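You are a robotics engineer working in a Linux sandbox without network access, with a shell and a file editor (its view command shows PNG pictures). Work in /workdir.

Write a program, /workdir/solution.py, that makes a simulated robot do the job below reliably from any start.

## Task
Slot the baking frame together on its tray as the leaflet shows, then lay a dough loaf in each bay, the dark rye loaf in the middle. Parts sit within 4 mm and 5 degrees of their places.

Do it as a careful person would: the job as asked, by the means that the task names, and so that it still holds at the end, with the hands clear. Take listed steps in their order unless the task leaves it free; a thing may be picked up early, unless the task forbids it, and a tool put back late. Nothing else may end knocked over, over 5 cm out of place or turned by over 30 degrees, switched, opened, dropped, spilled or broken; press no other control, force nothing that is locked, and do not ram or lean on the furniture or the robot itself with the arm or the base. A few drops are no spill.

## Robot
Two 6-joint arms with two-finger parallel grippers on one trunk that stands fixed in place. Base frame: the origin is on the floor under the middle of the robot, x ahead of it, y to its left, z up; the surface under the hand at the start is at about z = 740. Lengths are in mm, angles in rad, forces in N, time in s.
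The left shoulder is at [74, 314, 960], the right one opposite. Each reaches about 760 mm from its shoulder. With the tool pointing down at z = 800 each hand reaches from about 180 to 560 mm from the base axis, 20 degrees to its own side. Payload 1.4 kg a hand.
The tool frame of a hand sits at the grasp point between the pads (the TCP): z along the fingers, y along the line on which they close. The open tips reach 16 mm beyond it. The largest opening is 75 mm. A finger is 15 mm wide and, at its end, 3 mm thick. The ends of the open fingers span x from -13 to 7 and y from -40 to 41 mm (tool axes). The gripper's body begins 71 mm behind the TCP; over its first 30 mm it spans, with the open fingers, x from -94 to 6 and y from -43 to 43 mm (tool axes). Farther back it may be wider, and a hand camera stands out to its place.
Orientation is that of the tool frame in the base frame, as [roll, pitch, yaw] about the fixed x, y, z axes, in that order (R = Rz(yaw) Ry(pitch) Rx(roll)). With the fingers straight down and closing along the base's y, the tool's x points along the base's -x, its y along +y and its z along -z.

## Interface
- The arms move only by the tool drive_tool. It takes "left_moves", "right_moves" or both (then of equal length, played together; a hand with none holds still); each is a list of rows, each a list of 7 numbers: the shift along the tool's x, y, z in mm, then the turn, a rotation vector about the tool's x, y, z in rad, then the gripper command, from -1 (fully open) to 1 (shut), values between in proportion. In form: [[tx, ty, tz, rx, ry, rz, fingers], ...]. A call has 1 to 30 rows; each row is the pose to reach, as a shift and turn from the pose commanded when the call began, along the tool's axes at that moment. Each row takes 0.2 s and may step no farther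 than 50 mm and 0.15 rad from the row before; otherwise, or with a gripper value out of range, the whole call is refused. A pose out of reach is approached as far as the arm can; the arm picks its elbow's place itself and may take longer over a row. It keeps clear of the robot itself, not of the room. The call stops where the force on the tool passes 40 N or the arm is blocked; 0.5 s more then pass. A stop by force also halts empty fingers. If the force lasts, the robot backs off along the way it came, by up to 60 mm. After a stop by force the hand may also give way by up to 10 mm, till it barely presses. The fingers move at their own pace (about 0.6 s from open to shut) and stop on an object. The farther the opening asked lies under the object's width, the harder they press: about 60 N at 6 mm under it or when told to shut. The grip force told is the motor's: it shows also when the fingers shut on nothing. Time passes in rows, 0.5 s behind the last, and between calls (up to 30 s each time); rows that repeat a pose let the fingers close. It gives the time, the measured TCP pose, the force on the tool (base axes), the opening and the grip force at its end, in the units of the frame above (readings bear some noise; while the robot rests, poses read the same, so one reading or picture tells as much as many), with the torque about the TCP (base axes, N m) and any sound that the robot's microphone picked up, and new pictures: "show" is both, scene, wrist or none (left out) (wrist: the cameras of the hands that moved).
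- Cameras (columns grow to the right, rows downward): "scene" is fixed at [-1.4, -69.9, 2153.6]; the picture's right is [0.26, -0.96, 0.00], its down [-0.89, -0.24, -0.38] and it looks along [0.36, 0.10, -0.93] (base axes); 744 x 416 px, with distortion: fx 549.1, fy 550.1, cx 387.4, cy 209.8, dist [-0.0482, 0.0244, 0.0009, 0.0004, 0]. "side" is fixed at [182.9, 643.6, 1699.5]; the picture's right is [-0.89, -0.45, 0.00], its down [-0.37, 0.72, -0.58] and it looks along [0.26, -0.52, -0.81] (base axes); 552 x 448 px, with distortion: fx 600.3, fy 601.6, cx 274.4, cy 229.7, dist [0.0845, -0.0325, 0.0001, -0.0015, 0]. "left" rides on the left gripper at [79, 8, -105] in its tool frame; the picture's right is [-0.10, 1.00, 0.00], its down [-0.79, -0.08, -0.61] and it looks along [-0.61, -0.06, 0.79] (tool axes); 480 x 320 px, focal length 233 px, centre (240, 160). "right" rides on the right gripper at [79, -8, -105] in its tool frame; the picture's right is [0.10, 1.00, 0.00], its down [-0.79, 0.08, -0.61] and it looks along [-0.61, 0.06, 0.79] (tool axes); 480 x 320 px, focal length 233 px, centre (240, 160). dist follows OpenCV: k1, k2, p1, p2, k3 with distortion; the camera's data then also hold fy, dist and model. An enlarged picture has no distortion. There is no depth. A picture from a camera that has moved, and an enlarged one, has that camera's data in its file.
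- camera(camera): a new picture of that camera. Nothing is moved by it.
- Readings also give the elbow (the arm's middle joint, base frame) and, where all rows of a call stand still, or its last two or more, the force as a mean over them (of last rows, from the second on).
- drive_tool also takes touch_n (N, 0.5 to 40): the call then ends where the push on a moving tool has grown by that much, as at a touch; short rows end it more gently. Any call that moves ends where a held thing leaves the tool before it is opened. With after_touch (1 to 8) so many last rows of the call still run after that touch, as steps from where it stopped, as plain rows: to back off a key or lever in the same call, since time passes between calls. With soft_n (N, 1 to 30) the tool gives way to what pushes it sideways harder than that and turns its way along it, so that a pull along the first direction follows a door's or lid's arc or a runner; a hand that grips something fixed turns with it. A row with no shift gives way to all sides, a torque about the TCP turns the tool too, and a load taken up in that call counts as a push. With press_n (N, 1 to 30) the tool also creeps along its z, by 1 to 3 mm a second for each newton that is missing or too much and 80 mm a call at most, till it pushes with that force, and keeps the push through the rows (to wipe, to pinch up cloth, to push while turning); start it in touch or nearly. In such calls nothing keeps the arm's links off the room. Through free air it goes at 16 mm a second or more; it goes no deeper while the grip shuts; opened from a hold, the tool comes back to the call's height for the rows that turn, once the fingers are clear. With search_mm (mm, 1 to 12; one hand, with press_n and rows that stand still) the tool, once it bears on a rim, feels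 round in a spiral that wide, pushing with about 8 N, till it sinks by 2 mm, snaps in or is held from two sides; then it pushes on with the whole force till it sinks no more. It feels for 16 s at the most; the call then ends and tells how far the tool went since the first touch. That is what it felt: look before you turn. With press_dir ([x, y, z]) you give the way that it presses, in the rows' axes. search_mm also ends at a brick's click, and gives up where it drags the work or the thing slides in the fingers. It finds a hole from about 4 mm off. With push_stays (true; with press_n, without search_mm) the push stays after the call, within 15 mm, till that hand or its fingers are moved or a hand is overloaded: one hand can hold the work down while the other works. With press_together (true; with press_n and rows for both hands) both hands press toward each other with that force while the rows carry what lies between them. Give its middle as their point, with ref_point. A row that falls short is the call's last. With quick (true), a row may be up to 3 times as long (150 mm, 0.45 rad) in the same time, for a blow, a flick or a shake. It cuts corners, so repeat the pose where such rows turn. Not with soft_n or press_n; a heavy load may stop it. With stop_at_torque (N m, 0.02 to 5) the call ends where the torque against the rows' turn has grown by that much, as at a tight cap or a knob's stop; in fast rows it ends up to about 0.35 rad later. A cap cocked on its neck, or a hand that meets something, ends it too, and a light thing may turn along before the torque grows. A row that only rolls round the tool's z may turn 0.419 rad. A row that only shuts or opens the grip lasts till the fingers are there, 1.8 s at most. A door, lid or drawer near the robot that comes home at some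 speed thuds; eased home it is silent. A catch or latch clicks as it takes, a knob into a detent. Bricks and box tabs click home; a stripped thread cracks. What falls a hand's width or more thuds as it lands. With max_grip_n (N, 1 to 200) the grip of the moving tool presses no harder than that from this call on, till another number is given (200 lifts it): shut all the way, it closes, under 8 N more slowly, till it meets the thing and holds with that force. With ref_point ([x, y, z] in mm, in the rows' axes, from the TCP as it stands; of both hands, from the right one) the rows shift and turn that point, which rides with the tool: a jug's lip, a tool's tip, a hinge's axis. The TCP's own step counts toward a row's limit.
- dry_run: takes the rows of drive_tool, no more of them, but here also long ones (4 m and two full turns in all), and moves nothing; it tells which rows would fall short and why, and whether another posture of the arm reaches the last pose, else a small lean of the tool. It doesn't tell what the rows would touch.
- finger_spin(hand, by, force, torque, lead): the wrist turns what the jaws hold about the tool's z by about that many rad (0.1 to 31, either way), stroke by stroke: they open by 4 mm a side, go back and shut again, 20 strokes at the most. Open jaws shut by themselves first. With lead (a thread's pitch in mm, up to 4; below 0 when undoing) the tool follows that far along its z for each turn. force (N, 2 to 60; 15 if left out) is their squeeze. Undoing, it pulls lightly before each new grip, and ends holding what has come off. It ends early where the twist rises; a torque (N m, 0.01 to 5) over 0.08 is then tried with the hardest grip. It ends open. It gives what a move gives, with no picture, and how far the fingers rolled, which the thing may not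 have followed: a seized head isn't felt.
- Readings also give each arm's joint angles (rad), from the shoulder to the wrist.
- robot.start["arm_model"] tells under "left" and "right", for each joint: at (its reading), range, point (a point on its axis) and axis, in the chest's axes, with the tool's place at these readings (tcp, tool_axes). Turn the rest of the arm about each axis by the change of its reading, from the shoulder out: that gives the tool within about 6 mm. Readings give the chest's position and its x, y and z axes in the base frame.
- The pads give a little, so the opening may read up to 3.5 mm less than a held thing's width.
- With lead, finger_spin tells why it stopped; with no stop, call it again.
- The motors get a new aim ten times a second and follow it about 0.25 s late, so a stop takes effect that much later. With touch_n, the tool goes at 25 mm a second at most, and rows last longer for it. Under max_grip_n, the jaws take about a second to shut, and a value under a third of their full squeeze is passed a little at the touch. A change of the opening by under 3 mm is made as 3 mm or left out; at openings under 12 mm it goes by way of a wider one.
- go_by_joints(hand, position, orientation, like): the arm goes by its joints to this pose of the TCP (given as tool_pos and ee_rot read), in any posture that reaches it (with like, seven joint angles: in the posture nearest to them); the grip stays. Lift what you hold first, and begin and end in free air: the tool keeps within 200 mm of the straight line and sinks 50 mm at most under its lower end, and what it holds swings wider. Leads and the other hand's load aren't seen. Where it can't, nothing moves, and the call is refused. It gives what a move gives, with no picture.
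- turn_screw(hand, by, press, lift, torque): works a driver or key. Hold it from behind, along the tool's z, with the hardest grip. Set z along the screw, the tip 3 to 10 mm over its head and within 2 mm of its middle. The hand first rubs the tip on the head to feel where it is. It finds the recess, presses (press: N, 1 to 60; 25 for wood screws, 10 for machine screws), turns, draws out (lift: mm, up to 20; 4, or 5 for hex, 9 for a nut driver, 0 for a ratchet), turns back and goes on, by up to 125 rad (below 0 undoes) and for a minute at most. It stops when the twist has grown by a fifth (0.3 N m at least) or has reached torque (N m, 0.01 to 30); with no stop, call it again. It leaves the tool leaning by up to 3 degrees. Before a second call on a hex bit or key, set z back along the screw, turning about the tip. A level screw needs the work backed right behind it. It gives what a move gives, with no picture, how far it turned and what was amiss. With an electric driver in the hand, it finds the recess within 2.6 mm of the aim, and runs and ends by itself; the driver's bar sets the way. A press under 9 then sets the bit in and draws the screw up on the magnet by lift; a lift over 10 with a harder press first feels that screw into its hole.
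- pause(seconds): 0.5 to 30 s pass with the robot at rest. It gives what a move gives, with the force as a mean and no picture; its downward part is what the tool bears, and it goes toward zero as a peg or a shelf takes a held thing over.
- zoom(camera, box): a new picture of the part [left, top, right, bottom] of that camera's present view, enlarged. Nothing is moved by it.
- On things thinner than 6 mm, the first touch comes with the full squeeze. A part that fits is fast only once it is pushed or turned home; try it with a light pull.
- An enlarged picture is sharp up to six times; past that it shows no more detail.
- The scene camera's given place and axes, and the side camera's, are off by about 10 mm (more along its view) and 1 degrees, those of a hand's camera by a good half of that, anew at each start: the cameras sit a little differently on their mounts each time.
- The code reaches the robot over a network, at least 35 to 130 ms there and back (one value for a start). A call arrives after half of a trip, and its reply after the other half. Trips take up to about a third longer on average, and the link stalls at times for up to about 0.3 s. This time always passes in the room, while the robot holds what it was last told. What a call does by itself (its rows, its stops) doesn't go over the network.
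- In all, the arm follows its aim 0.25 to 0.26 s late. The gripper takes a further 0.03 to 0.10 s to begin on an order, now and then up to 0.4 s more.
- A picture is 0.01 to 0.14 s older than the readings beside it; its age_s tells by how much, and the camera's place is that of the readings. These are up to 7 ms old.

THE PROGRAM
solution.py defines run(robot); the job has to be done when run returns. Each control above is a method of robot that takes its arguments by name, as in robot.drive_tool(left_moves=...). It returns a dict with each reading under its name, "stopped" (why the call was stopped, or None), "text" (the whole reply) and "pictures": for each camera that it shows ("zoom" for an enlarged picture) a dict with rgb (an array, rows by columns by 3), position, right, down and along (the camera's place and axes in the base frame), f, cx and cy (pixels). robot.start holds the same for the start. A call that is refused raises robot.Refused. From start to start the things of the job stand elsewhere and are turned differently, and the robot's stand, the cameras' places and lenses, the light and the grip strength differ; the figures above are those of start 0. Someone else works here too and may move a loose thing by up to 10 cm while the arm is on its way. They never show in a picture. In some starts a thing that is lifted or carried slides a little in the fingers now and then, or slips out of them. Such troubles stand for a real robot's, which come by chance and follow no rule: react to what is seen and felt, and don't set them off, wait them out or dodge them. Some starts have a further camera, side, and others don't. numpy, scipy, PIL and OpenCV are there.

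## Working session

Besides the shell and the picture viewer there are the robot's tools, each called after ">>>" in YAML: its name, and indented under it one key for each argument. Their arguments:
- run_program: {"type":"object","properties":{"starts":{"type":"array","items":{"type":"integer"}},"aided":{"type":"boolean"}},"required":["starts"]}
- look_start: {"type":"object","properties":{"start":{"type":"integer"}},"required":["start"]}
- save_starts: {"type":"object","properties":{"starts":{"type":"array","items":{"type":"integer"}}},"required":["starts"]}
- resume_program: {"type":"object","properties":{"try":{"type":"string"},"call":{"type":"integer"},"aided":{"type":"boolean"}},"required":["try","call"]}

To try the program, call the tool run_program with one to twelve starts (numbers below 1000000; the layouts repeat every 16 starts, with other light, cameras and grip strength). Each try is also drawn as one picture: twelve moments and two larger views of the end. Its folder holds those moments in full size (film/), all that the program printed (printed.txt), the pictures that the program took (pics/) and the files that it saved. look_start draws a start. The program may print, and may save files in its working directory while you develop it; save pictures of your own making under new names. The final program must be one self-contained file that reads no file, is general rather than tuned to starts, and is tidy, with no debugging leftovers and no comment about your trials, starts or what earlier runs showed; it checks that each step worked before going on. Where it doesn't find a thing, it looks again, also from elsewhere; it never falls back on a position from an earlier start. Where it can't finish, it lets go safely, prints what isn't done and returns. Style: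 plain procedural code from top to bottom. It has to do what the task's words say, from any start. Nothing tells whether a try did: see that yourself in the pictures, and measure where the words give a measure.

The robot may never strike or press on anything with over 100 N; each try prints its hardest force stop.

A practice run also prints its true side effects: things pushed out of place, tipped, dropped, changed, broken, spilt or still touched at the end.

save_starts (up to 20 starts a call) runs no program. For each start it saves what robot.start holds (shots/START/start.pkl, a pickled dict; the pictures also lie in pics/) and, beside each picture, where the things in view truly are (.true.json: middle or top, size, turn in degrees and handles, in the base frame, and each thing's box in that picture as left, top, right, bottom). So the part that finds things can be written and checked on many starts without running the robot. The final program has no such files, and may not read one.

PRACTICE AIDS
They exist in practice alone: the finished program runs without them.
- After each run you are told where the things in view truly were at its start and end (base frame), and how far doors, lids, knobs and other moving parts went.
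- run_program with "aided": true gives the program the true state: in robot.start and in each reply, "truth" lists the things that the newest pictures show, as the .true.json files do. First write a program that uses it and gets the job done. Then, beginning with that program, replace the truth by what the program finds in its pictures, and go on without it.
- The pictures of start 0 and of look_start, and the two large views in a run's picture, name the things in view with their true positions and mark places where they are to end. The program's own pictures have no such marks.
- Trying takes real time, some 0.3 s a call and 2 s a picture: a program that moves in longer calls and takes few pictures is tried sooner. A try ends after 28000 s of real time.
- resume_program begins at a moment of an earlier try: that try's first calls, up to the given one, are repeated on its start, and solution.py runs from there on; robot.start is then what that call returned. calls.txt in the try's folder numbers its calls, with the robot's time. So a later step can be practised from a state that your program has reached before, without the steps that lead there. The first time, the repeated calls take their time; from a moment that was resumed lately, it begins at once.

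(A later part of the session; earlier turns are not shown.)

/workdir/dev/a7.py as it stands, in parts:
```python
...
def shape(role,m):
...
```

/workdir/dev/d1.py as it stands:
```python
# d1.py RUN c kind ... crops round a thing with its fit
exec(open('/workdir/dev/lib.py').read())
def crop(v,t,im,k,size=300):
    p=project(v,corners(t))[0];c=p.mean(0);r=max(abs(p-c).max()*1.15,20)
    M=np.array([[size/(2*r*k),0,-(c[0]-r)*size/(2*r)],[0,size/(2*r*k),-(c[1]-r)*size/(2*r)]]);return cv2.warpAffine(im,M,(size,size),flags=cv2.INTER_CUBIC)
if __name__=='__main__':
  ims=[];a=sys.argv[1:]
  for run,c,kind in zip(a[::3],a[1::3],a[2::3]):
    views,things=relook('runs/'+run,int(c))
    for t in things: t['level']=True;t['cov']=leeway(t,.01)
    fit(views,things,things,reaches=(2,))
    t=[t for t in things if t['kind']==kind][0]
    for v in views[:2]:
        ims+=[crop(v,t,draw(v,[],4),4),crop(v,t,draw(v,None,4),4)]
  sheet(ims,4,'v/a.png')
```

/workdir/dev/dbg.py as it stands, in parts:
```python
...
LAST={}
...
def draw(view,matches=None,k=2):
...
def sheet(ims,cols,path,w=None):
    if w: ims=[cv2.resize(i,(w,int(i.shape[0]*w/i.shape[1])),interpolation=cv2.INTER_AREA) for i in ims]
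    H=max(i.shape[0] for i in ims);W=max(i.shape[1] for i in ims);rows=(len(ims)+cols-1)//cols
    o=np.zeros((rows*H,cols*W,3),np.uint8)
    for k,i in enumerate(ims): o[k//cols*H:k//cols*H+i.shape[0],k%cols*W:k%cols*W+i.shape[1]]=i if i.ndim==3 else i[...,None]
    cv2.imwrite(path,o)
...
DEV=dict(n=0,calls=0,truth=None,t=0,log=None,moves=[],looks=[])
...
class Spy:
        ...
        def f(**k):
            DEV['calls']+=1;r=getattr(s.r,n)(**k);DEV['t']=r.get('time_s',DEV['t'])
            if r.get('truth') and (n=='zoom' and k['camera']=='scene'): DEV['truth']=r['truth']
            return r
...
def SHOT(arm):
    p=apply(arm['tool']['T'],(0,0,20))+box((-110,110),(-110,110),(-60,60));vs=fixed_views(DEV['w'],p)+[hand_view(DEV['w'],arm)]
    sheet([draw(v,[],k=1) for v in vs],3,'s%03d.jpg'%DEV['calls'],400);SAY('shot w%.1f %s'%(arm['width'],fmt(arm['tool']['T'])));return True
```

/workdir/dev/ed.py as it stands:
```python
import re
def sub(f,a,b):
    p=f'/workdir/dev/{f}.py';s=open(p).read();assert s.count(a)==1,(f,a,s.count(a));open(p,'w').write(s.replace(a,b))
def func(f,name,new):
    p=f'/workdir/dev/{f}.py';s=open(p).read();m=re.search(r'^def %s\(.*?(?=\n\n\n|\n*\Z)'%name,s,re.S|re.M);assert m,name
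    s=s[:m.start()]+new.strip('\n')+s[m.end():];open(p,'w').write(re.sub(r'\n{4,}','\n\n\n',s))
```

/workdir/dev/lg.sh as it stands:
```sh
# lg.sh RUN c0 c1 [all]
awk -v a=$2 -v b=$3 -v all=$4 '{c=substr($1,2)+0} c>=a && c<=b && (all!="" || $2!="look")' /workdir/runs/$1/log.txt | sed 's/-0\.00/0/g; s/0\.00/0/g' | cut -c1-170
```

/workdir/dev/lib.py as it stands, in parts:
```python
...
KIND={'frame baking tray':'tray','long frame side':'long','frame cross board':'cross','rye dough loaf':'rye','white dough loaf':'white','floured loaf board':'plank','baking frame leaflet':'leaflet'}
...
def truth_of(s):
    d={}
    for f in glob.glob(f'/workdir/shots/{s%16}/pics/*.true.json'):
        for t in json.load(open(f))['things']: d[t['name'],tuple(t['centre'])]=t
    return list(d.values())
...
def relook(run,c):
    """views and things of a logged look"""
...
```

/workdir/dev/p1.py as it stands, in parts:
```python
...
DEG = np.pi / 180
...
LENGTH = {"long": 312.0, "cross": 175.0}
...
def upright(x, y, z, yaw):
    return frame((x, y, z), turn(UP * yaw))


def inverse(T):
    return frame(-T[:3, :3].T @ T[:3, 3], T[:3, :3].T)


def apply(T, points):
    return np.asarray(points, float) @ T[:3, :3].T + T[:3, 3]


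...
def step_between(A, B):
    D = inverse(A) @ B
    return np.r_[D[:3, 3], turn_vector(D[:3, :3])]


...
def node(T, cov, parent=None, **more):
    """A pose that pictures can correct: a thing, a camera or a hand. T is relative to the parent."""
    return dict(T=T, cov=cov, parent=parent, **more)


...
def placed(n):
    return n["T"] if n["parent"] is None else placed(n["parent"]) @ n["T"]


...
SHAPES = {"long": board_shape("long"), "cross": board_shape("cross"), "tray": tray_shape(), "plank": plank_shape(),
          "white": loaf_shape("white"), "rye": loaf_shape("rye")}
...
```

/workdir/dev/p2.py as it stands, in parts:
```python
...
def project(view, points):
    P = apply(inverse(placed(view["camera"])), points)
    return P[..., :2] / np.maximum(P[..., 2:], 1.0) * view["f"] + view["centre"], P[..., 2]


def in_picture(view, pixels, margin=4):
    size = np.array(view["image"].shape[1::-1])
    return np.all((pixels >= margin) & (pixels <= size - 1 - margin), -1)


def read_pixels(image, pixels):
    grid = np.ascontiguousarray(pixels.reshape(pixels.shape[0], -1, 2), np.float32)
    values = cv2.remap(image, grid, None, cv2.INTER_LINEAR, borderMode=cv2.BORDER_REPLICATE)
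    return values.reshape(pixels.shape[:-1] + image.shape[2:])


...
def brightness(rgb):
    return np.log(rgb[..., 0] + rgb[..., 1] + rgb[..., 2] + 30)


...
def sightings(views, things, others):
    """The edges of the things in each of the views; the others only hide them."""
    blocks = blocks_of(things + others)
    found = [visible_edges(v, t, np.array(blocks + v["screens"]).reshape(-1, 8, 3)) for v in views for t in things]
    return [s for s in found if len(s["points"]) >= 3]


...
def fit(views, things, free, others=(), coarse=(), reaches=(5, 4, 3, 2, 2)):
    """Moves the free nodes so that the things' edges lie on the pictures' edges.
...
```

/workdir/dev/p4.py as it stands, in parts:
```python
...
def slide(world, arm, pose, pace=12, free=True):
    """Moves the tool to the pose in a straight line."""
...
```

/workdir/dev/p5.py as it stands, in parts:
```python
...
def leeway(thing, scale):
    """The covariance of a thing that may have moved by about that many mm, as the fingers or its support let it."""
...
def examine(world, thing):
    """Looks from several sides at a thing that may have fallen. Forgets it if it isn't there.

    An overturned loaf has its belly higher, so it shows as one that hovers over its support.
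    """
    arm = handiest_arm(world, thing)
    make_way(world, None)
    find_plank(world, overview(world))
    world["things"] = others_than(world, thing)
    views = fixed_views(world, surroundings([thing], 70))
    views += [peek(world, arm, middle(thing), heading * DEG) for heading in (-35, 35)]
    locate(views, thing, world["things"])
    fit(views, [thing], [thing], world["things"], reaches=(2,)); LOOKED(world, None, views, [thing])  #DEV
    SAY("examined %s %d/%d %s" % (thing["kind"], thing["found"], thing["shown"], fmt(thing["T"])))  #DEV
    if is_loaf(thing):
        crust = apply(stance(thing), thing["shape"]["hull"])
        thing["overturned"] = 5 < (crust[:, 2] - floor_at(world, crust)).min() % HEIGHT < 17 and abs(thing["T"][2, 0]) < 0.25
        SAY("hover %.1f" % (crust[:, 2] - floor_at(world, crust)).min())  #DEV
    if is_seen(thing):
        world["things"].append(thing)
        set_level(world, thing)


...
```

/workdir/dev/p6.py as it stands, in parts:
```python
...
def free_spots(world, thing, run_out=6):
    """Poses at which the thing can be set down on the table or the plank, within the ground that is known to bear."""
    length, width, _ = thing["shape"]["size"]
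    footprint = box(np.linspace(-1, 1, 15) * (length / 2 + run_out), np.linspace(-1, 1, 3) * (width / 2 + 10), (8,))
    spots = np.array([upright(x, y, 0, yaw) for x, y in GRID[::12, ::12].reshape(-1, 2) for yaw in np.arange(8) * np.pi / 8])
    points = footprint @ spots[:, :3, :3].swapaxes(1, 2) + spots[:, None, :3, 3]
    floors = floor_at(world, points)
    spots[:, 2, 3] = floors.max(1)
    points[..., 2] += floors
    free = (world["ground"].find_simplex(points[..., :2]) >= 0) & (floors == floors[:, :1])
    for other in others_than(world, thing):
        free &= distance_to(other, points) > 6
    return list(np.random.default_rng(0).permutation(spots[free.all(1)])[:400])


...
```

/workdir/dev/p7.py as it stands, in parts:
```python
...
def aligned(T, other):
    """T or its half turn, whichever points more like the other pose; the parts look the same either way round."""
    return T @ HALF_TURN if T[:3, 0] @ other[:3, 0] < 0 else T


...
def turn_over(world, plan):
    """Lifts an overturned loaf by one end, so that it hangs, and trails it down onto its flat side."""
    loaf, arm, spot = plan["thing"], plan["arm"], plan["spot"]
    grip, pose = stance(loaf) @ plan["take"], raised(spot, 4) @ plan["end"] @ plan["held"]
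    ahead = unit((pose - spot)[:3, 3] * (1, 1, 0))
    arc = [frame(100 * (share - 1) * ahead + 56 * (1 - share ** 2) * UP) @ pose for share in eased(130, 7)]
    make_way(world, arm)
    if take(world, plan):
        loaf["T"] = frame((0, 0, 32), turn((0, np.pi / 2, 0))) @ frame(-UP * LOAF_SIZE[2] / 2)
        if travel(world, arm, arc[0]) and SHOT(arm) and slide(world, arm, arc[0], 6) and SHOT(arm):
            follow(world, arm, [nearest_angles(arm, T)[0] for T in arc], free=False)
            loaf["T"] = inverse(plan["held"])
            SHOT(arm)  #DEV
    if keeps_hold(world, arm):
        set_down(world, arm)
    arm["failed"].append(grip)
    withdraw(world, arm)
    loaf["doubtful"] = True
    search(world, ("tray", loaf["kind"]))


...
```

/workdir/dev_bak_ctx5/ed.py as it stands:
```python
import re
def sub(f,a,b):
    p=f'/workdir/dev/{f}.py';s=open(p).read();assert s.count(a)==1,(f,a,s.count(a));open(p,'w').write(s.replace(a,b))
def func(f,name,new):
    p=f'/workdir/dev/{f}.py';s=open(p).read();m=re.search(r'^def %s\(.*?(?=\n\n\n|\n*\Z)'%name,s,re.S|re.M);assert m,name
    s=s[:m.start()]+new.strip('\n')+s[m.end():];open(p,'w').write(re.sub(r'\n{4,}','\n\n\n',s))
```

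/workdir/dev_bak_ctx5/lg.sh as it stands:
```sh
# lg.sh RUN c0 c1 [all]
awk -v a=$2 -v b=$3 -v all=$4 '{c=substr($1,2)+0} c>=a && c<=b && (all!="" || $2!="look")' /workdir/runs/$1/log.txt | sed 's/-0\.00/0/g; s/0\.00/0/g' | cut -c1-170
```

>>> run_program:
  starts: [1,3,9,12,13]
  aided: true

```text
start 1: the program ran to its end; ended at 563 s after 303 calls; force stops 0; side effects: none; picture: runs/026_start1/film.png
truly, at the start (base frame, mm): frame baking tray middle [383.0, -108.0, 748.0], turned 87.0 degrees; long frame side middle [520.0, -115.0, 767.0], turned -93.0 degrees; long frame side middle [574.0, -4.0, 767.0], turned -92.0 degrees; frame cross board middle [338.0, 110.0, 767.0], turned -3.0 degrees; frame cross board middle [522.0, 191.0, 767.0], turned 3.0 degrees; frame cross board middle [405.0, 241.0, 767.0], turned -4.0 degrees; frame cross board middle [452.0, 332.0, 767.0], turned 26.0 degrees; rye dough loaf middle [285.0, -390.0, 765.0], turned 112.0 degrees; white dough loaf middle [482.0, -369.0, 771.0], turned -120.0 degrees; white dough loaf middle [626.0, -378.0, 765.0], turned 159.0 degrees; floured loaf board middle [454.0, -412.0, 746.0], turned -82.0 degrees
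truly, at the end (base frame, mm): frame baking tray middle [383.0, -108.0, 748.0], turned 87.0 degrees; long frame side middle [520.0, -115.0, 767.0], turned -93.0 degrees; long frame side middle [574.0, -4.0, 767.0], turned -92.0 degrees; frame cross board middle [302.0, 96.0, 767.0], turned -9.0 degrees; frame cross board middle [522.0, 191.0, 767.0], turned 3.0 degrees; frame cross board middle [405.0, 241.0, 767.0], turned -4.0 degrees; frame cross board middle [452.0, 332.0, 767.0], turned 26.0 degrees; rye dough loaf middle [444.0, 128.0, 759.0], turned 158.0 degrees; white dough loaf middle [480.0, -382.0, 771.0], turned -177.0 degrees; white dough loaf middle [627.0, -378.0, 765.0], turned 159.0 degrees; floured loaf board middle [454.0, -412.0, 746.0], turned -82.0 degrees
Not in place: the long side -64 mm from the tray's middle; the long side +64 mm from the tray's middle; the cross board -132 mm from the tray's middle; the cross board -44 mm from the tray's middle; the cross board +44 mm from the tray's middle; the cross board +132 mm from the tray's middle; the white loaf +88 mm from the tray's middle; the rye loaf +0 mm from the tray's middle; the white loaf -88 mm from the tray's middle.
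calls 303 real 682

start 3: the program ran to its end; ended at 158 s after 70 calls; force stops 0; side effects: none; picture: runs/026_start3/film.png
truly, at the start (base frame, mm): frame baking tray middle [378.0, -137.0, 748.0], turned -82.0 degrees; long frame side middle [543.0, -104.0, 767.0], turned -87.0 degrees; long frame side middle [610.0, -64.0, 767.0], turned -82.0 degrees; frame cross board middle [481.0, 87.0, 767.0], turned 6.0 degrees; frame cross board middle [409.0, 145.0, 767.0], turned 4.0 degrees; frame cross board middle [413.0, 195.0, 767.0], turned 5.0 degrees; frame cross board middle [522.0, 265.0, 767.0], turned -22.0 degrees; rye dough loaf middle [297.0, -505.0, 767.0], turned 124.0 degrees; white dough loaf middle [416.0, -407.0, 771.0], turned 71.0 degrees; white dough loaf middle [594.0, -387.0, 768.0], turned -34.0 degrees; floured loaf board middle [446.0, -435.0, 746.0], turned -84.0 degrees
truly, at the end (base frame, mm): frame baking tray middle [378.0, -137.0, 748.0], turned -82.0 degrees; long frame side middle [543.0, -104.0, 767.0], turned -87.0 degrees; long frame side middle [610.0, -64.0, 767.0], turned -82.0 degrees; frame cross board middle [481.0, 87.0, 767.0], turned 6.0 degrees; frame cross board middle [409.0, 145.0, 767.0], turned 4.0 degrees; frame cross board middle [413.0, 195.0, 767.0], turned 5.0 degrees; frame cross board middle [522.0, 265.0, 767.0], turned -22.0 degrees; rye dough loaf middle [297.0, -505.0, 767.0], turned 124.0 degrees; white dough loaf middle [503.0, -426.0, 771.0], turned 69.0 degrees; white dough loaf middle [594.0, -387.0, 768.0], turned -34.0 degrees; floured loaf board middle [446.0, -435.0, 746.0], turned -84.0 degrees
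Not in place: the long side -64 mm from the tray's middle; the long side +64 mm from the tray's middle; the cross board -132 mm from the tray's middle; the cross board -44 mm from the tray's middle; the cross board +44 mm from the tray's middle; the cross board +132 mm from the tray's middle; the white loaf +88 mm from the tray's middle; the rye loaf +0 mm from the tray's middle; the white loaf -88 mm from the tray's middle.
calls 70 real 218

start 9: the program ran to its end; ended at 295 s after 155 calls; force stops 0; side effects: none; picture: runs/026_start9/film.png
truly, at the start (base frame, mm): frame baking tray middle [492.0, 57.0, 748.0], turned -101.0 degrees; long frame side middle [659.0, 72.0, 767.0], turned -90.0 degrees; long frame side middle [704.0, 71.0, 767.0], turned -92.0 degrees; frame cross board middle [480.0, 270.0, 767.0], turned 0.0 degrees; frame cross board middle [557.0, 330.0, 767.0], turned -13.0 degrees; frame cross board middle [550.0, 382.0, 767.0], turned 3.0 degrees; frame cross board middle [469.0, 433.0, 767.0], turned 9.0 degrees; rye dough loaf middle [433.0, -232.0, 771.0], turned -126.0 degrees; white dough loaf middle [661.0, -195.0, 771.0], turned 7.0 degrees; white dough loaf middle [680.0, -320.0, 771.0], turned 17.0 degrees; floured loaf board middle [559.0, -260.0, 746.0], turned -98.0 degrees
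truly, at the end (base frame, mm): frame baking tray middle [492.0, 57.0, 748.0], turned -101.0 degrees; long frame side middle [659.0, 72.0, 767.0], turned -90.0 degrees; long frame side middle [704.0, 71.0, 767.0], turned -92.0 degrees; frame cross board middle [480.0, 270.0, 767.0], turned 0.0 degrees; frame cross board middle [557.0, 330.0, 767.0], turned -13.0 degrees; frame cross board middle [550.0, 382.0, 767.0], turned 3.0 degrees; frame cross board middle [469.0, 433.0, 767.0], turned 9.0 degrees; rye dough loaf middle [517.0, -247.0, 771.0], turned -156.0 degrees; white dough loaf middle [659.0, -195.0, 771.0], turned 7.0 degrees; white dough loaf middle [678.0, -320.0, 771.0], turned 17.0 degrees
Not in place: the long side -64 mm from the tray's middle; the long side +64 mm from the tray's middle; the cross board -132 mm from the tray's middle; the cross board -44 mm from the tray's middle; the cross board +44 mm from the tray's middle; the cross board +132 mm from the tray's middle; the white loaf +88 mm from the tray's middle; the rye loaf +0 mm from the tray's middle; the white loaf -88 mm from the tray's middle.
calls 155 real 380

start 12: the program ran to its end; ended at 286 s after 152 calls; force stops 0; side effects: none; picture: runs/026_start12/film.png
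truly, at the start (base frame, mm): frame baking tray middle [478.0, -84.0, 748.0], turned -97.0 degrees; long frame side middle [646.0, -115.0, 767.0], turned -95.0 degrees; long frame side middle [690.0, -92.0, 767.0], turned -90.0 degrees; frame cross board middle [544.0, 129.0, 767.0], turned -2.0 degrees; frame cross board middle [565.0, 178.0, 767.0], turned 2.0 degrees; frame cross board middle [604.0, 248.0, 767.0], turned -5.0 degrees; frame cross board middle [513.0, 339.0, 767.0], turned 25.0 degrees; rye dough loaf middle [392.0, -478.0, 765.0], turned -80.0 degrees; white dough loaf middle [456.0, -341.0, 771.0], turned -77.0 degrees; white dough loaf middle [694.0, -362.0, 767.0], turned -107.0 degrees; floured loaf board middle [541.0, -398.0, 746.0], turned -84.0 degrees
truly, at the end (base frame, mm): frame baking tray middle [478.0, -84.0, 748.0], turned -97.0 degrees; long frame side middle [646.0, -115.0, 767.0], turned -95.0 degrees; long frame side middle [690.0, -92.0, 767.0], turned -90.0 degrees; frame cross board middle [544.0, 129.0, 767.0], turned -2.0 degrees; frame cross board middle [565.0, 178.0, 767.0], turned 2.0 degrees; frame cross board middle [604.0, 248.0, 767.0], turned -5.0 degrees; frame cross board middle [513.0, 339.0, 767.0], turned 25.0 degrees; rye dough loaf middle [516.0, -439.0, 771.0], turned 1.0 degrees; white dough loaf middle [455.0, -341.0, 771.0], turned -77.0 degrees; white dough loaf middle [695.0, -362.0, 766.0], turned -106.0 degrees
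Not in place: the long side -64 mm from the tray's middle; the long side +64 mm from the tray's middle; the cross board -132 mm from the tray's middle; the cross board -44 mm from the tray's middle; the cross board +44 mm from the tray's middle; the cross board +132 mm from the tray's middle; the white loaf +88 mm from the tray's middle; the rye loaf +0 mm from the tray's middle; the white loaf -88 mm from the tray's middle.
calls 152 real 379

start 13: the program ran to its end; ended at 528 s after 296 calls; force stops 0; side effects: none; picture: runs/026_start13/film.png
truly, at the start (base frame, mm): frame baking tray middle [314.0, -106.0, 748.0], turned -87.0 degrees; long frame side middle [473.0, -71.0, 767.0], turned -97.0 degrees; long frame side middle [580.0, -114.0, 767.0], turned -80.0 degrees; frame cross board middle [348.0, 122.0, 767.0], turned -9.0 degrees; frame cross board middle [401.0, 187.0, 767.0], turned -7.0 degrees; frame cross board middle [436.0, 245.0, 767.0], turned -1.0 degrees; frame cross board middle [364.0, 318.0, 767.0], turned -19.0 degrees; rye dough loaf middle [259.0, -450.0, 766.0], turned -11.0 degrees; white dough loaf middle [222.0, -350.0, 759.0], turned -87.0 degrees; white dough loaf middle [526.0, -433.0, 771.0], turned 142.0 degrees; floured loaf board middle [435.0, -460.0, 746.0], turned -109.0 degrees
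truly, at the end (base frame, mm): frame baking tray middle [314.0, -106.0, 748.0], turned -87.0 degrees; long frame side middle [473.0, -71.0, 767.0], turned -97.0 degrees; long frame side middle [580.0, -114.0, 767.0], turned -80.0 degrees; frame cross board middle [348.0, 122.0, 767.0], turned -9.0 degrees; frame cross board middle [401.0, 187.0, 767.0], turned -7.0 degrees; frame cross board middle [436.0, 245.0, 767.0], turned -1.0 degrees; frame cross board middle [364.0, 318.0, 767.0], turned -19.0 degrees; rye dough loaf middle [375.0, -479.0, 771.0], turned -22.0 degrees; white dough loaf middle [222.0, -350.0, 759.0], turned -87.0 degrees; white dough loaf middle [524.0, -310.0, 759.0], turned 91.0 degrees; floured loaf board middle [435.0, -460.0, 746.0], turned -109.0 degrees
Not in place: the long side -64 mm from the tray's middle; the long side +64 mm from the tray's middle; the cross board -132 mm from the tray's middle; the cross board -44 mm from the tray's middle; the cross board +44 mm from the tray's middle; the cross board +132 mm from the tray's middle; the white loaf +88 mm from the tray's middle; the rye loaf +0 mm from the tray's middle; the white loaf -88 mm from the tray's middle.
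calls 296 real 635
```

```bash
cd /workdir; for s in 1 3 9 12 13; do echo "#$s"; grep -v ' look ' runs/026_start$s/log.txt | awk '/examined/{p=1} p' | grep -v shot | sed 's/ yaw [^ ]*//' | cut -c1-75 | tr '\n' ';'; echo; done; ls runs/026_start1/s*.jpg
```

```text
#1
c39 examined rye 214/219 (315.9 -384.6 746.1) tilt -3.5 -1.7;c39 hover -4.3;c39 == FLIP R0(u-22 t-0);c48 grip miss 0.8;c60 STOPPED stopped in row 26 (right hand): the held thing left the tool; t;c63 DROPPED width 16.2;c72 found rye 0.96 0.81 (463.6 135.3 746.8) tilt 1.7 -0.8;c83 examined rye 181/184 (463.3 134.7 747.6) tilt 0.3 -2.8;c83 hover 7.4;c83 == turn over L1(u-22 t-0) (450.0 130.0 740.0) tilt 0.0 0.0;c92 grip miss 1.4;c108 STOPPED stopped in row 9 (left hand): the force on the tool changed by;c128 examined cross 428/433 (334.0 102.1 740.1) tilt 0.3 0.1;c139 examined rye 203/203 (485.7 87.4 748.3) tilt -1.1 0.1;c139 hover 7.7;c139 == turn over L2(u-20 t8) (480.0 130.0 740.0) tilt 0.0 0.0;c148 grip miss 1.0;c191 examined rye 197/197 (475.1 132.8 739.2) tilt -0.9 -5.4;c191 hover -1.4;c203 examined white 214/214 (509.9 -364.3 750.7) tilt -2.0 3.7;c203 hover -2.6;c203 == FLIP R0(u-22 t-0);c211 grip miss 1.6;c249 examined white 214/217 (509.9 -379.8 758.9) tilt 0.7 -3.3;c249 hover 6.4;c249 == turn over R0(u-20 t8) (510.0 -380.0 752.0) tilt 0.0 0.0;c259 grip miss 0.9;c302 examined white 209/214 (508.0 -378.2 750.2) tilt -1.9 -1.0;c302 hover -2.9;c303 FINAL l(inf inf inf) l(inf inf inf) c(inf inf inf) c(inf inf inf) c(in;
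#3
c39 examined rye 189/202 (302.1 -503.2 748.2) tilt -8.2 -3.2;c39 hover -4.5;c39 == FLIP X;c50 examined white 200/200 (416.3 -402.8 751.9) tilt -0.1 -2.9;c50 hover -0.2;c50 == FLIP R0(u-22 t-0);c59 lost white 0.25 28/105;c59 found white 1.23 0.85 (502.1 -417.1 746.9) tilt 1.0 -1.8;c69 examined white 194/196 (505.5 -420.1 752.0) tilt 0.1 -6.9;c69 hover -0.2;c70 FINAL l(inf inf inf) l(inf inf inf) c(inf inf inf) c(inf inf inf) c(inf;
#9
c40 examined rye 181/207 (420.7 -247.3 749.6) tilt -4.8 -1.6;c40 hover -5.3;c40 == FLIP R0(u-22 t-0);c50 grip miss 0.9;c88 examined rye 172/194 (518.6 -259.2 760.3) tilt -1.5 0.9;c88 hover 7.4;c88 == turn over R1(u-19 t16) (510.0 -260.0 752.0) tilt 0.0 0.0;c100 grip miss 1.6;c143 examined rye 161/194 (505.6 -263.9 750.1) tilt -3.2 -11.4;c143 hover -4.2;c154 examined white 174/178 (666.5 -335.1 751.6) tilt -1.0 -3.4;c154 hover -0.8;c154 == FLIP X;c155 FINAL l(inf inf inf) l(inf inf inf) c(inf inf inf) c(inf inf inf) c(in;
#12
c39 examined rye 153/174 (396.4 -475.9 747.4) tilt -0.4 4.3;c39 hover -4.8;c39 == FLIP R1(u-22 t-0);c48 grip miss 1.4;c86 examined rye 188/193 (523.6 -446.1 761.1) tilt -0.1 1.1;c86 hover 9.1;c86 == turn over R1(u-20 t8) (510.0 -440.0 752.0) tilt 0.0 0.0;c97 grip miss 1.2;c140 examined rye 175/189 (520.1 -438.4 752.6) tilt -0.3 -1.1;c140 hover 0.4;c151 examined white 198/198 (459.6 -340.7 752.8) tilt -1.6 2.9;c151 hover 0.1;c151 == FLIP X;c152 FINAL l(inf inf inf) l(inf inf inf) c(inf inf inf) c(inf inf inf) c(in;
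#13
c39 examined rye 194/206 (247.8 -441.8 747.7) tilt -9.7 0.7;c39 hover 0.3;c39 == FLIP R1(u-25 t-16);c49 grip miss 1.0;c66 SHORT row 1 (row 1: the arm can't take that pose from this posture; sho;c98 examined rye 138/153 (366.1 -469.9 761.1) tilt 0.1 -0.8;c98 hover 9.1;c98 == turn over R0(u-22 t-0) (390.0 -470.0 752.0) tilt 0.0 0.0;c129 examined rye 130/136 (366.3 -470.5 760.9) tilt -0.6 1.8;c129 hover 8.5;c129 == turn over R2(u27 t24) (360.0 -470.0 752.0) tilt 0.0 0.0;c142 grip miss 1.5;c185 examined rye 130/141 (360.4 -471.5 752.0) tilt 0.0 0.8;c185 hover -0.0;c196 examined white 134/134 (511.9 -425.7 753.0) tilt 1.3 -2.1;c196 hover 0.2;c196 == FLIP R0(u24 t8);c205 grip miss 1.7;c243 examined white 132/132 (511.5 -291.0 749.1) tilt 0.2 1.3;c243 hover 9.0;c243 == turn over R0(u22 t-0) (510.0 -290.0 740.0) tilt 0.0 0.0;c252 grip miss 1.0;c295 examined white 131/131 (510.4 -303.5 739.5) tilt 1.5 2.0;c295 hover -1.4;c296 FINAL l(inf inf inf) l(inf inf inf) c(inf inf inf) c(inf inf inf) c(in;
runs/026_start1/s054.jpg
runs/026_start1/s059.jpg
runs/026_start1/s063.jpg
runs/026_start1/s098.jpg
runs/026_start1/s102.jpg
runs/026_start1/s107.jpg
runs/026_start1/s154.jpg
runs/026_start1/s158.jpg
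runs/026_start1/s163.jpg
runs/026_start1/s217.jpg
runs/026_start1/s221.jpg
runs/026_start1/s226.jpg
runs/026_start1/s265.jpg
runs/026_start1/s269.jpg
runs/026_start1/s274.jpg
```

```bash
cd /workdir && python -c "
import cv2,numpy as np
ims=[cv2.imread('runs/026_start1/s%03d.jpg'%c) for c in (102,107,158,163)]
ims=[cv2.resize(i,None,fx=.62,fy=.62,interpolation=cv2.INTER_AREA) for i in ims]
H=max(i.shape[0] for i in ims);ims=[np.pad(i,((0,H-i.shape[0]),(0,0),(0,0))) for i in ims]
cv2.imwrite('v/a.png',np.vstack([np.hstack(ims[:2]),np.hstack(ims[2:])]))"; sh dev/lg.sh 026_start1 90 112; sed -n '/^ *10[3-9] /p' runs/026_start1/calls.txt | cut -c1-200
```

```text
c92 grip miss 1.4
c98 shot w41.8 (521.6 130.6 924.4) yaw -179.98 tilt -32.5 -0.3
c102 shot w41.8 (520.6 129.5 825.7) yaw -179.80 tilt -32.8 -0.1
c107 shot w43.9 (470.5 121.6 810.4) yaw -174.39 tilt -42.1 -2.7
c108 STOPPED stopped in row 9 (left hand): the force on the tool changed by as much as w
103 224.5 s drive_tool
104 225.3 s drive_tool
105 225.3 s zoom
106 225.4 s zoom
107 225.5 s camera
108 228.3 s drive_tool
109 230.7 s drive_tool
```

View /workdir/v/a.png

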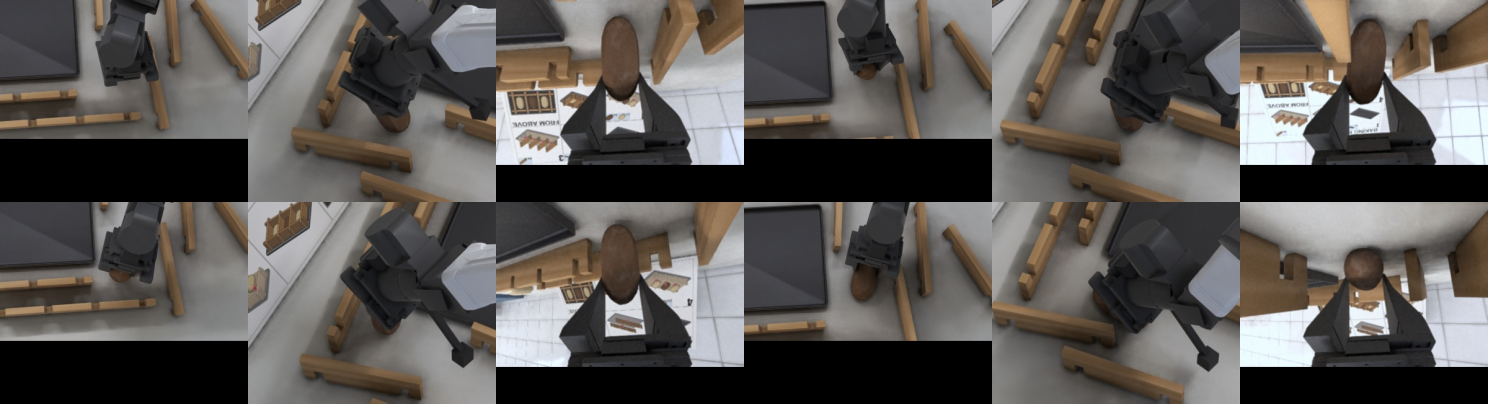

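```bash
cd /workdir && cat > /tmp/e2.py <<'EOF'
exec(open('/workdir/dev/ed.py').read())
sub('p6','np.linspace(-1, 1, 3) * (width / 2 + 10)','np.linspace(-1, 1, 5) * (width / 2 + 10)')
sub('p7',' and SHOT(arm) and slide(world, arm, arc[0], 6) and SHOT(arm):',' and slide(world, arm, arc[0], 6):')
sub('p7','            SHOT(arm)  #DEV\n','')
sub('p5','= 5 < (crust','= 3.8 < (crust')
EOF
python /tmp/e2.py
cat > dev/t1.py <<'EOF'
# tray outline residuals by side and by camera, from logged looks
exec(open('/workdir/dev/lib.py').read())
import collections
for run in sys.argv[1:]:
    run='runs/'+run;M,L=pickle.load(open(run+'/log.pkl','rb'));R=collections.defaultdict(list)
    for l in L[:14]+L[14::9]:
        views,things=relook(run,l['c'])
        tr=[t for t in things if t['kind']=='tray'][0];tr['parent']=None;tr['cov']=leeway(tr,1e-3)
        fit(views,[tr],[tr],[t for t in things if t is not tr],reaches=(5,))
        for s,t,c in LAST['m']:
            eye=placed(s['view']['camera'])[:3,3];name='scene' if eye[2]>1950 else 'side' if eye[2]>1400 else 'hand'
            X=apply(tr['T'],s['points']);mm=s['miss']*np.linalg.norm(X-eye,axis=1)/s['view']['f']
            le=apply(inverse(tr['T']),eye);p=s['points']
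            for ax,h in((0,167),(1,98.5)):
                on=(abs(p[:,ax])>h-5)&(abs(p[:,1-ax])<(98.5,167)[ax]-12)
                for sg in(-1,1):
                    m=on&(np.sign(p[:,ax])==sg)
                    ang=np.degrees(np.arctan2(sg*le[ax]-h,le[2]))
                    if (m&(c>.5)).sum()>8: R[name,'xy'[ax],int(round(ang/15)*15) if name=='hand' else int(round(ang/3)*3)].append((np.median(mm[m&(c>.5)]),(c[m]>.5).mean()))
    print(run[5:],' '.join('%s%s%+d:%.1f(%d)'%(k[0][:2],k[1],k[2],np.median([a for a,b in v]),len(v)) for k,v in sorted(R.items()) if len(v)>1))
EOF
python dev/t1.py 025_start139 025_start129 025_start131 025_start133 025_start137
```

```text
025_start139 hax-60:0.1(7) hax-45:0.2(3) hax-15:0.0(5) hax+0:0.2(4) hax+15:-0.1(2) hay-45:-6.5(6) hay-15:-0.1(4) hay+0:-2.3(4) hay+30:0.2(2) scx-18:-0.0(12) scx+6:0.4(14) scy-9:-1.4(15) scy+0:-0.0(4) scy+3:-0.3(12) six+36:0.3(16) siy-39:-7.5(3)
025_start129 hax-60:-0.2(10) hax-45:-0.1(2) hax-15:0.1(3) hax+0:0.0(3) hax+15:0.1(3) hax+45:0.8(2) hay-60:0.1(4) hay-45:-0.0(5) hay-30:-0.0(6) hay-15:0.2(4) hay+0:0.1(4) hay+15:0.1(3) scx-18:-0.5(3) scx+6:0.4(8) scy-15:0.0(7) scy+9:-0.1(9) six-42:0.2(5) six+27:0.2(8) siy-27:-0.0(10) siy+15:-0.1(7)
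025_start131 hax-60:0.2(6) hax-45:-0.1(5) hax-15:0.1(5) hax+15:0.1(3) hay-45:0.1(5) hay-30:0.1(4) hay-15:0.0(8) hay+0:0.2(2) hay+30:1.0(2) scx-9:0.5(6) scx-6:-0.0(11) scy-18:0.3(10) scy+12:0.1(10) six-48:0.1(7) six+36:0.9(10) siy-30:0.0(10) siy+18:0.0(8)
025_start133 hax-75:0.0(5) hax-60:0.0(8) hax-30:0.7(2) hax+0:0.1(5) hay-60:0.0(5) hay-45:-0.2(5) hay-30:0.0(4) hay-15:-0.1(4) hay+0:0.0(2) hay+15:-0.1(4) six-36:0.3(8) six-9:0.1(16) six+21:0.3(6) siy-33:0.5(5) siy-12:-0.1(11) siy+3:-0.0(10) siy+27:0.4(11)
025_start137 hax-60:0.0(5) hax-45:0.2(5) hax-15:-0.0(5) hax+0:0.4(2) hax+15:0.1(3) hay-60:0.0(4) hay-45:0.3(4) hay-30:-0.1(6) hay-15:0.0(3) hay+0:-0.1(2) hay+15:-0.1(2) hay+30:0.1(2) six-45:0.1(8) six-9:0.1(16) six+30:0.5(8) siy-36:-0.0(3) siy-18:0.1(10) siy+9:0.1(8) siy+24:2.9(3)
```

```bash
cd /workdir && cat > /tmp/v1.py <<'EOF'
exec(open('/workdir/dev/d1.py').read().split("if __name__")[0])
run='runs/025_start139';M,L=pickle.load(open(run+'/log.pkl','rb'))
print(' '.join('c%d:%.1f,%.1f'%(l['c'],*[T for k,T,h in l['things'] if k=='tray'][0][:2,3]) for l in L[:12]+L[12::8]))
ims=[]
for c in (L[0]['c'],L[-1]['c']):
    views,things=relook(run,c);tr=[t for t in things if t['kind']=='tray'][0];tr['cov']=leeway(tr,1e-3)
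    fit(views,[tr],[tr],[t for t in things if t is not tr],reaches=(2,))
    v=views[0];v['image']=255*(np.maximum(v['image'],0)/255)**.6
    ims.append(crop(v,tr,draw(v,None,2),2,700)[100:600])
sheet(ims,2,'v/a.png')
EOF
python /tmp/v1.py; grep -o 'tray middle [^;]*' runs/025_start139/*.txt | head -3; ls runs/025_start139 | grep -v '^l[0-9]'
```

```text
c8:310.7,-60.6 c11:310.7,-60.8 c13:310.5,-60.8 c15:310.5,-60.8 c17:310.5,-60.8 c21:310.5,-60.9 c23:310.5,-60.9 c25:310.5,-61.1 c27:310.5,-61.1 c31:310.9,-61.2 c33:311.1,-61.3 c35:311.3,-61.3 c44:311.2,-61.2 c83:301.1,-60.8 c146:300.4,-60.8 c185:299.0,-60.8 c224:298.9,-60.6 c261:298.9,-60.4 c295:298.8,-60.8 c335:298.9,-60.6 c377:300.4,-61.4 c418:300.5,-60.7 c451:300.8,-61.3 c499:300.3,-61.4 c541:300.9,-62.9 c597:298.6,-61.5 c637:298.6,-63.0
calls.txt
film
film.png
log.pkl
log.txt
pics
printed.txt
solution.py
```

View /workdir/v/a.png

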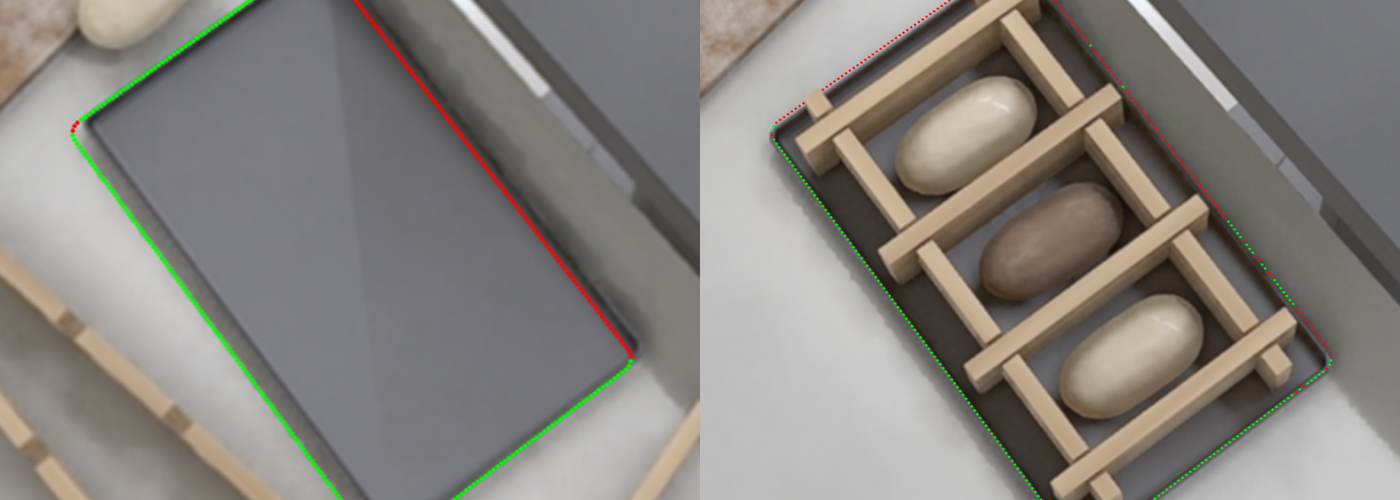

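```bash
cd /workdir; cat > dev/t2.py <<'EOF'
# tray estimate against the truth, in the frame of the boards
exec(open('/workdir/dev/lib.py').read())
def true_tray(run,things):
    s=int(run.split('start')[1]);tr=truth_of(s);A=[];B=[]
    for t in tr:
        k=KIND[t['name']]
        if k in LENGTH:
            A.append(t['centre'][:2]);B.append(k)
    A=np.array(A);E=np.array([T[:2,3] for k,T in things if k in LENGTH]);K=[k for k,T in things if k in LENGTH]
    if len(E)!=6 or len(A)!=6: return None
    d=E.mean(0)-A.mean(0);E=np.array([E[np.argmin(np.linalg.norm(E-a-d,axis=1)+999*(np.array(K)!=k))] for a,k in zip(A,B)])
    a=(A-A.mean(0))@(1,1j);e=(E-E.mean(0))@(1,1j);r=(e@a.conj())/(a@a.conj())
    t=[t for t in tr if KIND[t['name']]=='tray'][0];p=r*((t['centre'][:2]-A.mean(0))@(1,1j))
    return upright(*(E.mean(0)+(p.real,p.imag)),740,t['yaw']*DEG+np.angle(r)),abs(r),np.sqrt(np.mean(abs(e-r*a)**2))
if __name__=='__main__':
  print(truth_of(0)[0]['centre'],truth_of(0)[0]['yaw'])
  for run in sorted(glob.glob('runs/0*')):
    if run[5:8]<'015' or not os.path.exists(run+'/log.pkl'): continue
    M,L=pickle.load(open(run+'/log.pkl','rb'))
    if len(L)<10 or 'cams' not in L[0]: continue
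    r=true_tray(run,[(k,T) for k,T,h in L[8]['things']])
    if r is None: continue
    S=np.array([step_between(r[0],aligned([T for k,T,h in l['things'] if k=='tray'][0],r[0]))[:2] for l in L if any(k=='tray' for k,T,h in l['things'])])
    print(run[5:].replace('_start',':'),'%.1f,%.1f %.1f,%.1f %.1f,%.1f |'%(*S[0],*S[8],*S[-1]),end=' ')
EOF
python dev/t2.py
```

```text
[451.0, 9.0, 748.0] -95.0
015:33 0.5,0.5 0.2,0.6 0.7,0.4 | 015:34 -1.1,-0.6 -0.9,-1.0 -1.4,-0.7 | 015:38 0.3,-0.4 0.5,-0.4 0.4,-0.1 | 015:41 0.1,-0.0 -0.0,0.1 0.5,0.2 | 015:43 -0.1,-0.9 -0.1,-0.6 -0.0,-0.6 | 015:44 0.4,-0.4 0.3,-0.6 0.6,-0.7 | 018:57 -0.2,-0.3 0.1,-0.2 0.2,-0.4 | 018:60 0.1,-0.9 -0.1,-1.0 0.1,-0.7 | 018:66 -0.7,-0.1 -0.7,-0.7 -0.6,0.1 | 020:10 -0.6,1.0 -0.5,0.3 -0.5,0.6 | 020:59 -0.3,6.5 -0.2,6.9 -0.1,6.5 | 021:10 -0.7,1.0 -0.5,0.3 -0.4,0.3 | 021:59 -0.4,6.6 -0.2,7.0 -0.5,0.2 | 022:107 -0.0,-0.7 0.0,-0.1 0.2,0.3 | 022:108 -0.0,-0.9 0.1,-1.0 0.1,-0.6 | 022:109 -0.0,1.8 0.1,-0.2 0.1,-0.5 | 022:110 0.2,0.3 0.3,0.4 -0.5,0.6 | 022:111 -0.2,0.4 -0.6,0.3 0.0,0.2 | 022:112 -0.4,0.9 -0.3,0.8 -0.2,0.6 | 022:118 0.8,-0.3 0.5,-0.2 3.9,0.3 | 022:120 0.1,-0.2 -0.0,-0.4 0.1,-0.4 | 023:27 -0.6,-0.1 -0.0,-0.3 -0.2,-0.1 | 023:43 -0.1,-0.9 -0.1,-0.6 -0.4,-0.4 | 023:59 -0.3,6.6 -0.1,7.0 -0.3,5.7 | 024:107 -0.0,-0.6 0.1,-0.1 -0.0,0.4 | 024:27 -0.6,-0.1 -0.0,-0.3 -1.0,-0.1 | 024:43 -0.1,-0.9 -0.1,-0.5 0.0,-0.3 | 024:59 -0.3,6.6 -0.1,7.0 -0.3,1.5 | 025:129 0.1,0.7 0.2,0.7 -1.0,0.5 | 025:130 -0.4,-0.3 -0.5,-0.5 0.4,-0.2 | 025:131 -0.6,-0.0 -0.1,-0.5 -0.7,0.3 | 025:132 -0.2,-7.8 -0.3,-7.8 -0.6,-0.3 | 025:133 -0.1,-0.0 0.3,-0.5 -0.4,0.0 | 025:135 -0.7,0.1 -0.8,0.1 -0.9,-0.4 | 025:137 -0.3,-0.3 -0.0,-0.1 0.1,0.3 | 025:139 -0.7,9.3 -0.2,9.0 2.0,-2.7 | 026:1 0.3,0.2 0.2,0.6 0.1,0.2 | 026:12 0.2,-0.3 0.2,-0.9 0.3,-0.6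 | 026:13 -0.3,0.6 0.3,-0.2 0.1,-0.1 | 026:3 -0.1,-0.1 -0.1,-0.4 -0.0,-0.3 | 026:9 -0.5,0.1 0.2,-0.1 -0.0,-0.1 | 
```

```bash
cd /workdir; cat > /tmp/v1.py <<'EOF'
exec(open('/workdir/dev/t2.py').read().split("if __name__")[0])
# unrolled strips across the four sides of the true tray, at rim height
rows=[]
for run in ('020_start59','025_start132','025_start139','025_start129','022_start110'):
    run='runs/'+run;M,L=pickle.load(open(run+'/log.pkl','rb'));T=true_tray(run,[(k,T) for k,T,h in L[8]['things']])[0]
    V=relook(run,L[0]['c'])[0];V=[V[0],V[2] if len(V)>2 else V[1]]+[relook(run,L[k]['c'])[0][-1] for k in (1,8)]
    row=[]
    for v in V:
        u,w=np.meshgrid(np.arange(-195,195,1.05),np.arange(-125,125,1.05))
        p,d=project(v,apply(T,np.dstack([u,w,0*u+16])));im=read_pixels(v['image'],p)*in_picture(v,p,0)[...,None]
        im=(255*(np.clip(im,0,255)/255)**.7).astype(np.uint8)[...,::-1].copy()
        for sx in(-1,1):
            for y in (-50,50): cv2.circle(im,(int((195+sx*167)/1.05),int((125+y)/1.05)),1,(0,0,255),-1)
            for x in (-100,100): cv2.circle(im,(int((195+x)/1.05),int((125+sx*98.5)/1.05)),1,(0,0,255),-1)
        row.append(im)
    rows.append(np.hstack(row))
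cv2.imwrite('v/a.png',np.vstack(rows))
EOF
python /tmp/v1.py
```

```text
(no output)
```

View /workdir/v/a.png

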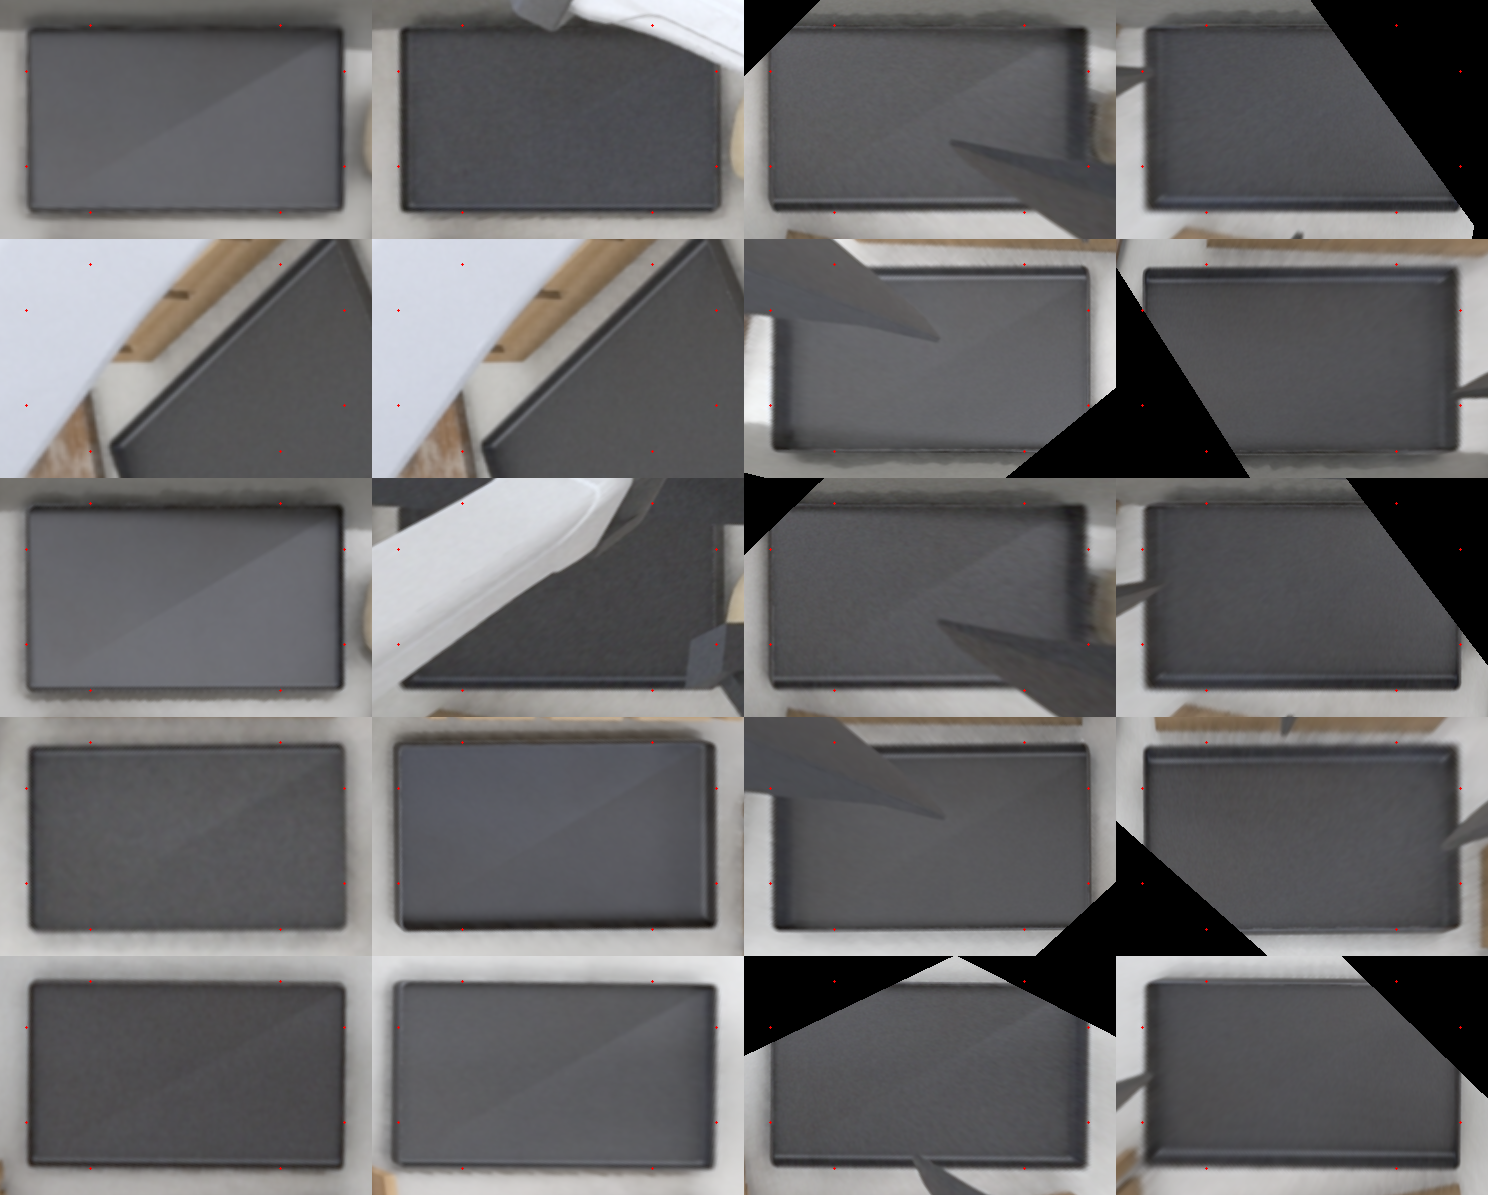

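```bash
cd /workdir && cat > /tmp/v2.py <<'EOF'
exec(open('/workdir/dev/t2.py').read().split("if __name__")[0])
import matplotlib;matplotlib.use('Agg');import matplotlib.pyplot as plt
fig,ax=plt.subplots(4,4,figsize=(13,8));ax=iter(ax.ravel())
for run in ('020_start59','025_start132','025_start139','022_start118'):
    run='runs/'+run;M,L=pickle.load(open(run+'/log.pkl','rb'));T=true_tray(run,[(k,T) for k,T,h in L[8]['things']])[0]
    big=[l['c'] for l in L if len(l['cams'])>1]
    for c,k in((L[0]['c'] if '132' not in run else big[3],0),(L[1]['c'],-1),(L[5]['c'],-1),(L[-1]['c'],0)):
        V,things=relook(run,c);v=V[k];tr=node(T,None,kind='tray',shape=SHAPES['tray']);a=next(ax);a.set_title(run[14:]+' c%d'%c,fontsize=8)
        for s in sightings([v],[tr],[t for t in things if t['kind']!='tray']):
            px,d=project(v,apply(T,s['points']));st=np.arange(-16,18,.5)
            pr=brightness(read_pixels(v['image'],px[:,None]+s['normals'][:,None]*(st[None,:]*(v['f']/d)[:,None])[...,None]));p=s['points']
            for x,h in((0,167),(1,98.5)):
                for sg in(-1,1):
                    m=(sg*p[:,x]>h-5)&(abs(p[:,1-x])<(98.5,167)[x]-12)
                    if m.sum()>8: a.plot(st,np.median(pr[m],0),'-' if x else ':')
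        a.axvline(0,c='k',lw=.5);a.tick_params(labelsize=7)
plt.tight_layout();plt.savefig('v/a.png',dpi=80)
EOF
python /tmp/v2.py
```

```text
Traceback (most recent call last):
  File "/tmp/v2.py", line 2, in <module>
    import matplotlib;matplotlib.use('Agg');import matplotlib.pyplot as plt
    ^^^^^^^^^^^^^^^^^
ModuleNotFoundError: No module named 'matplotlib'
```

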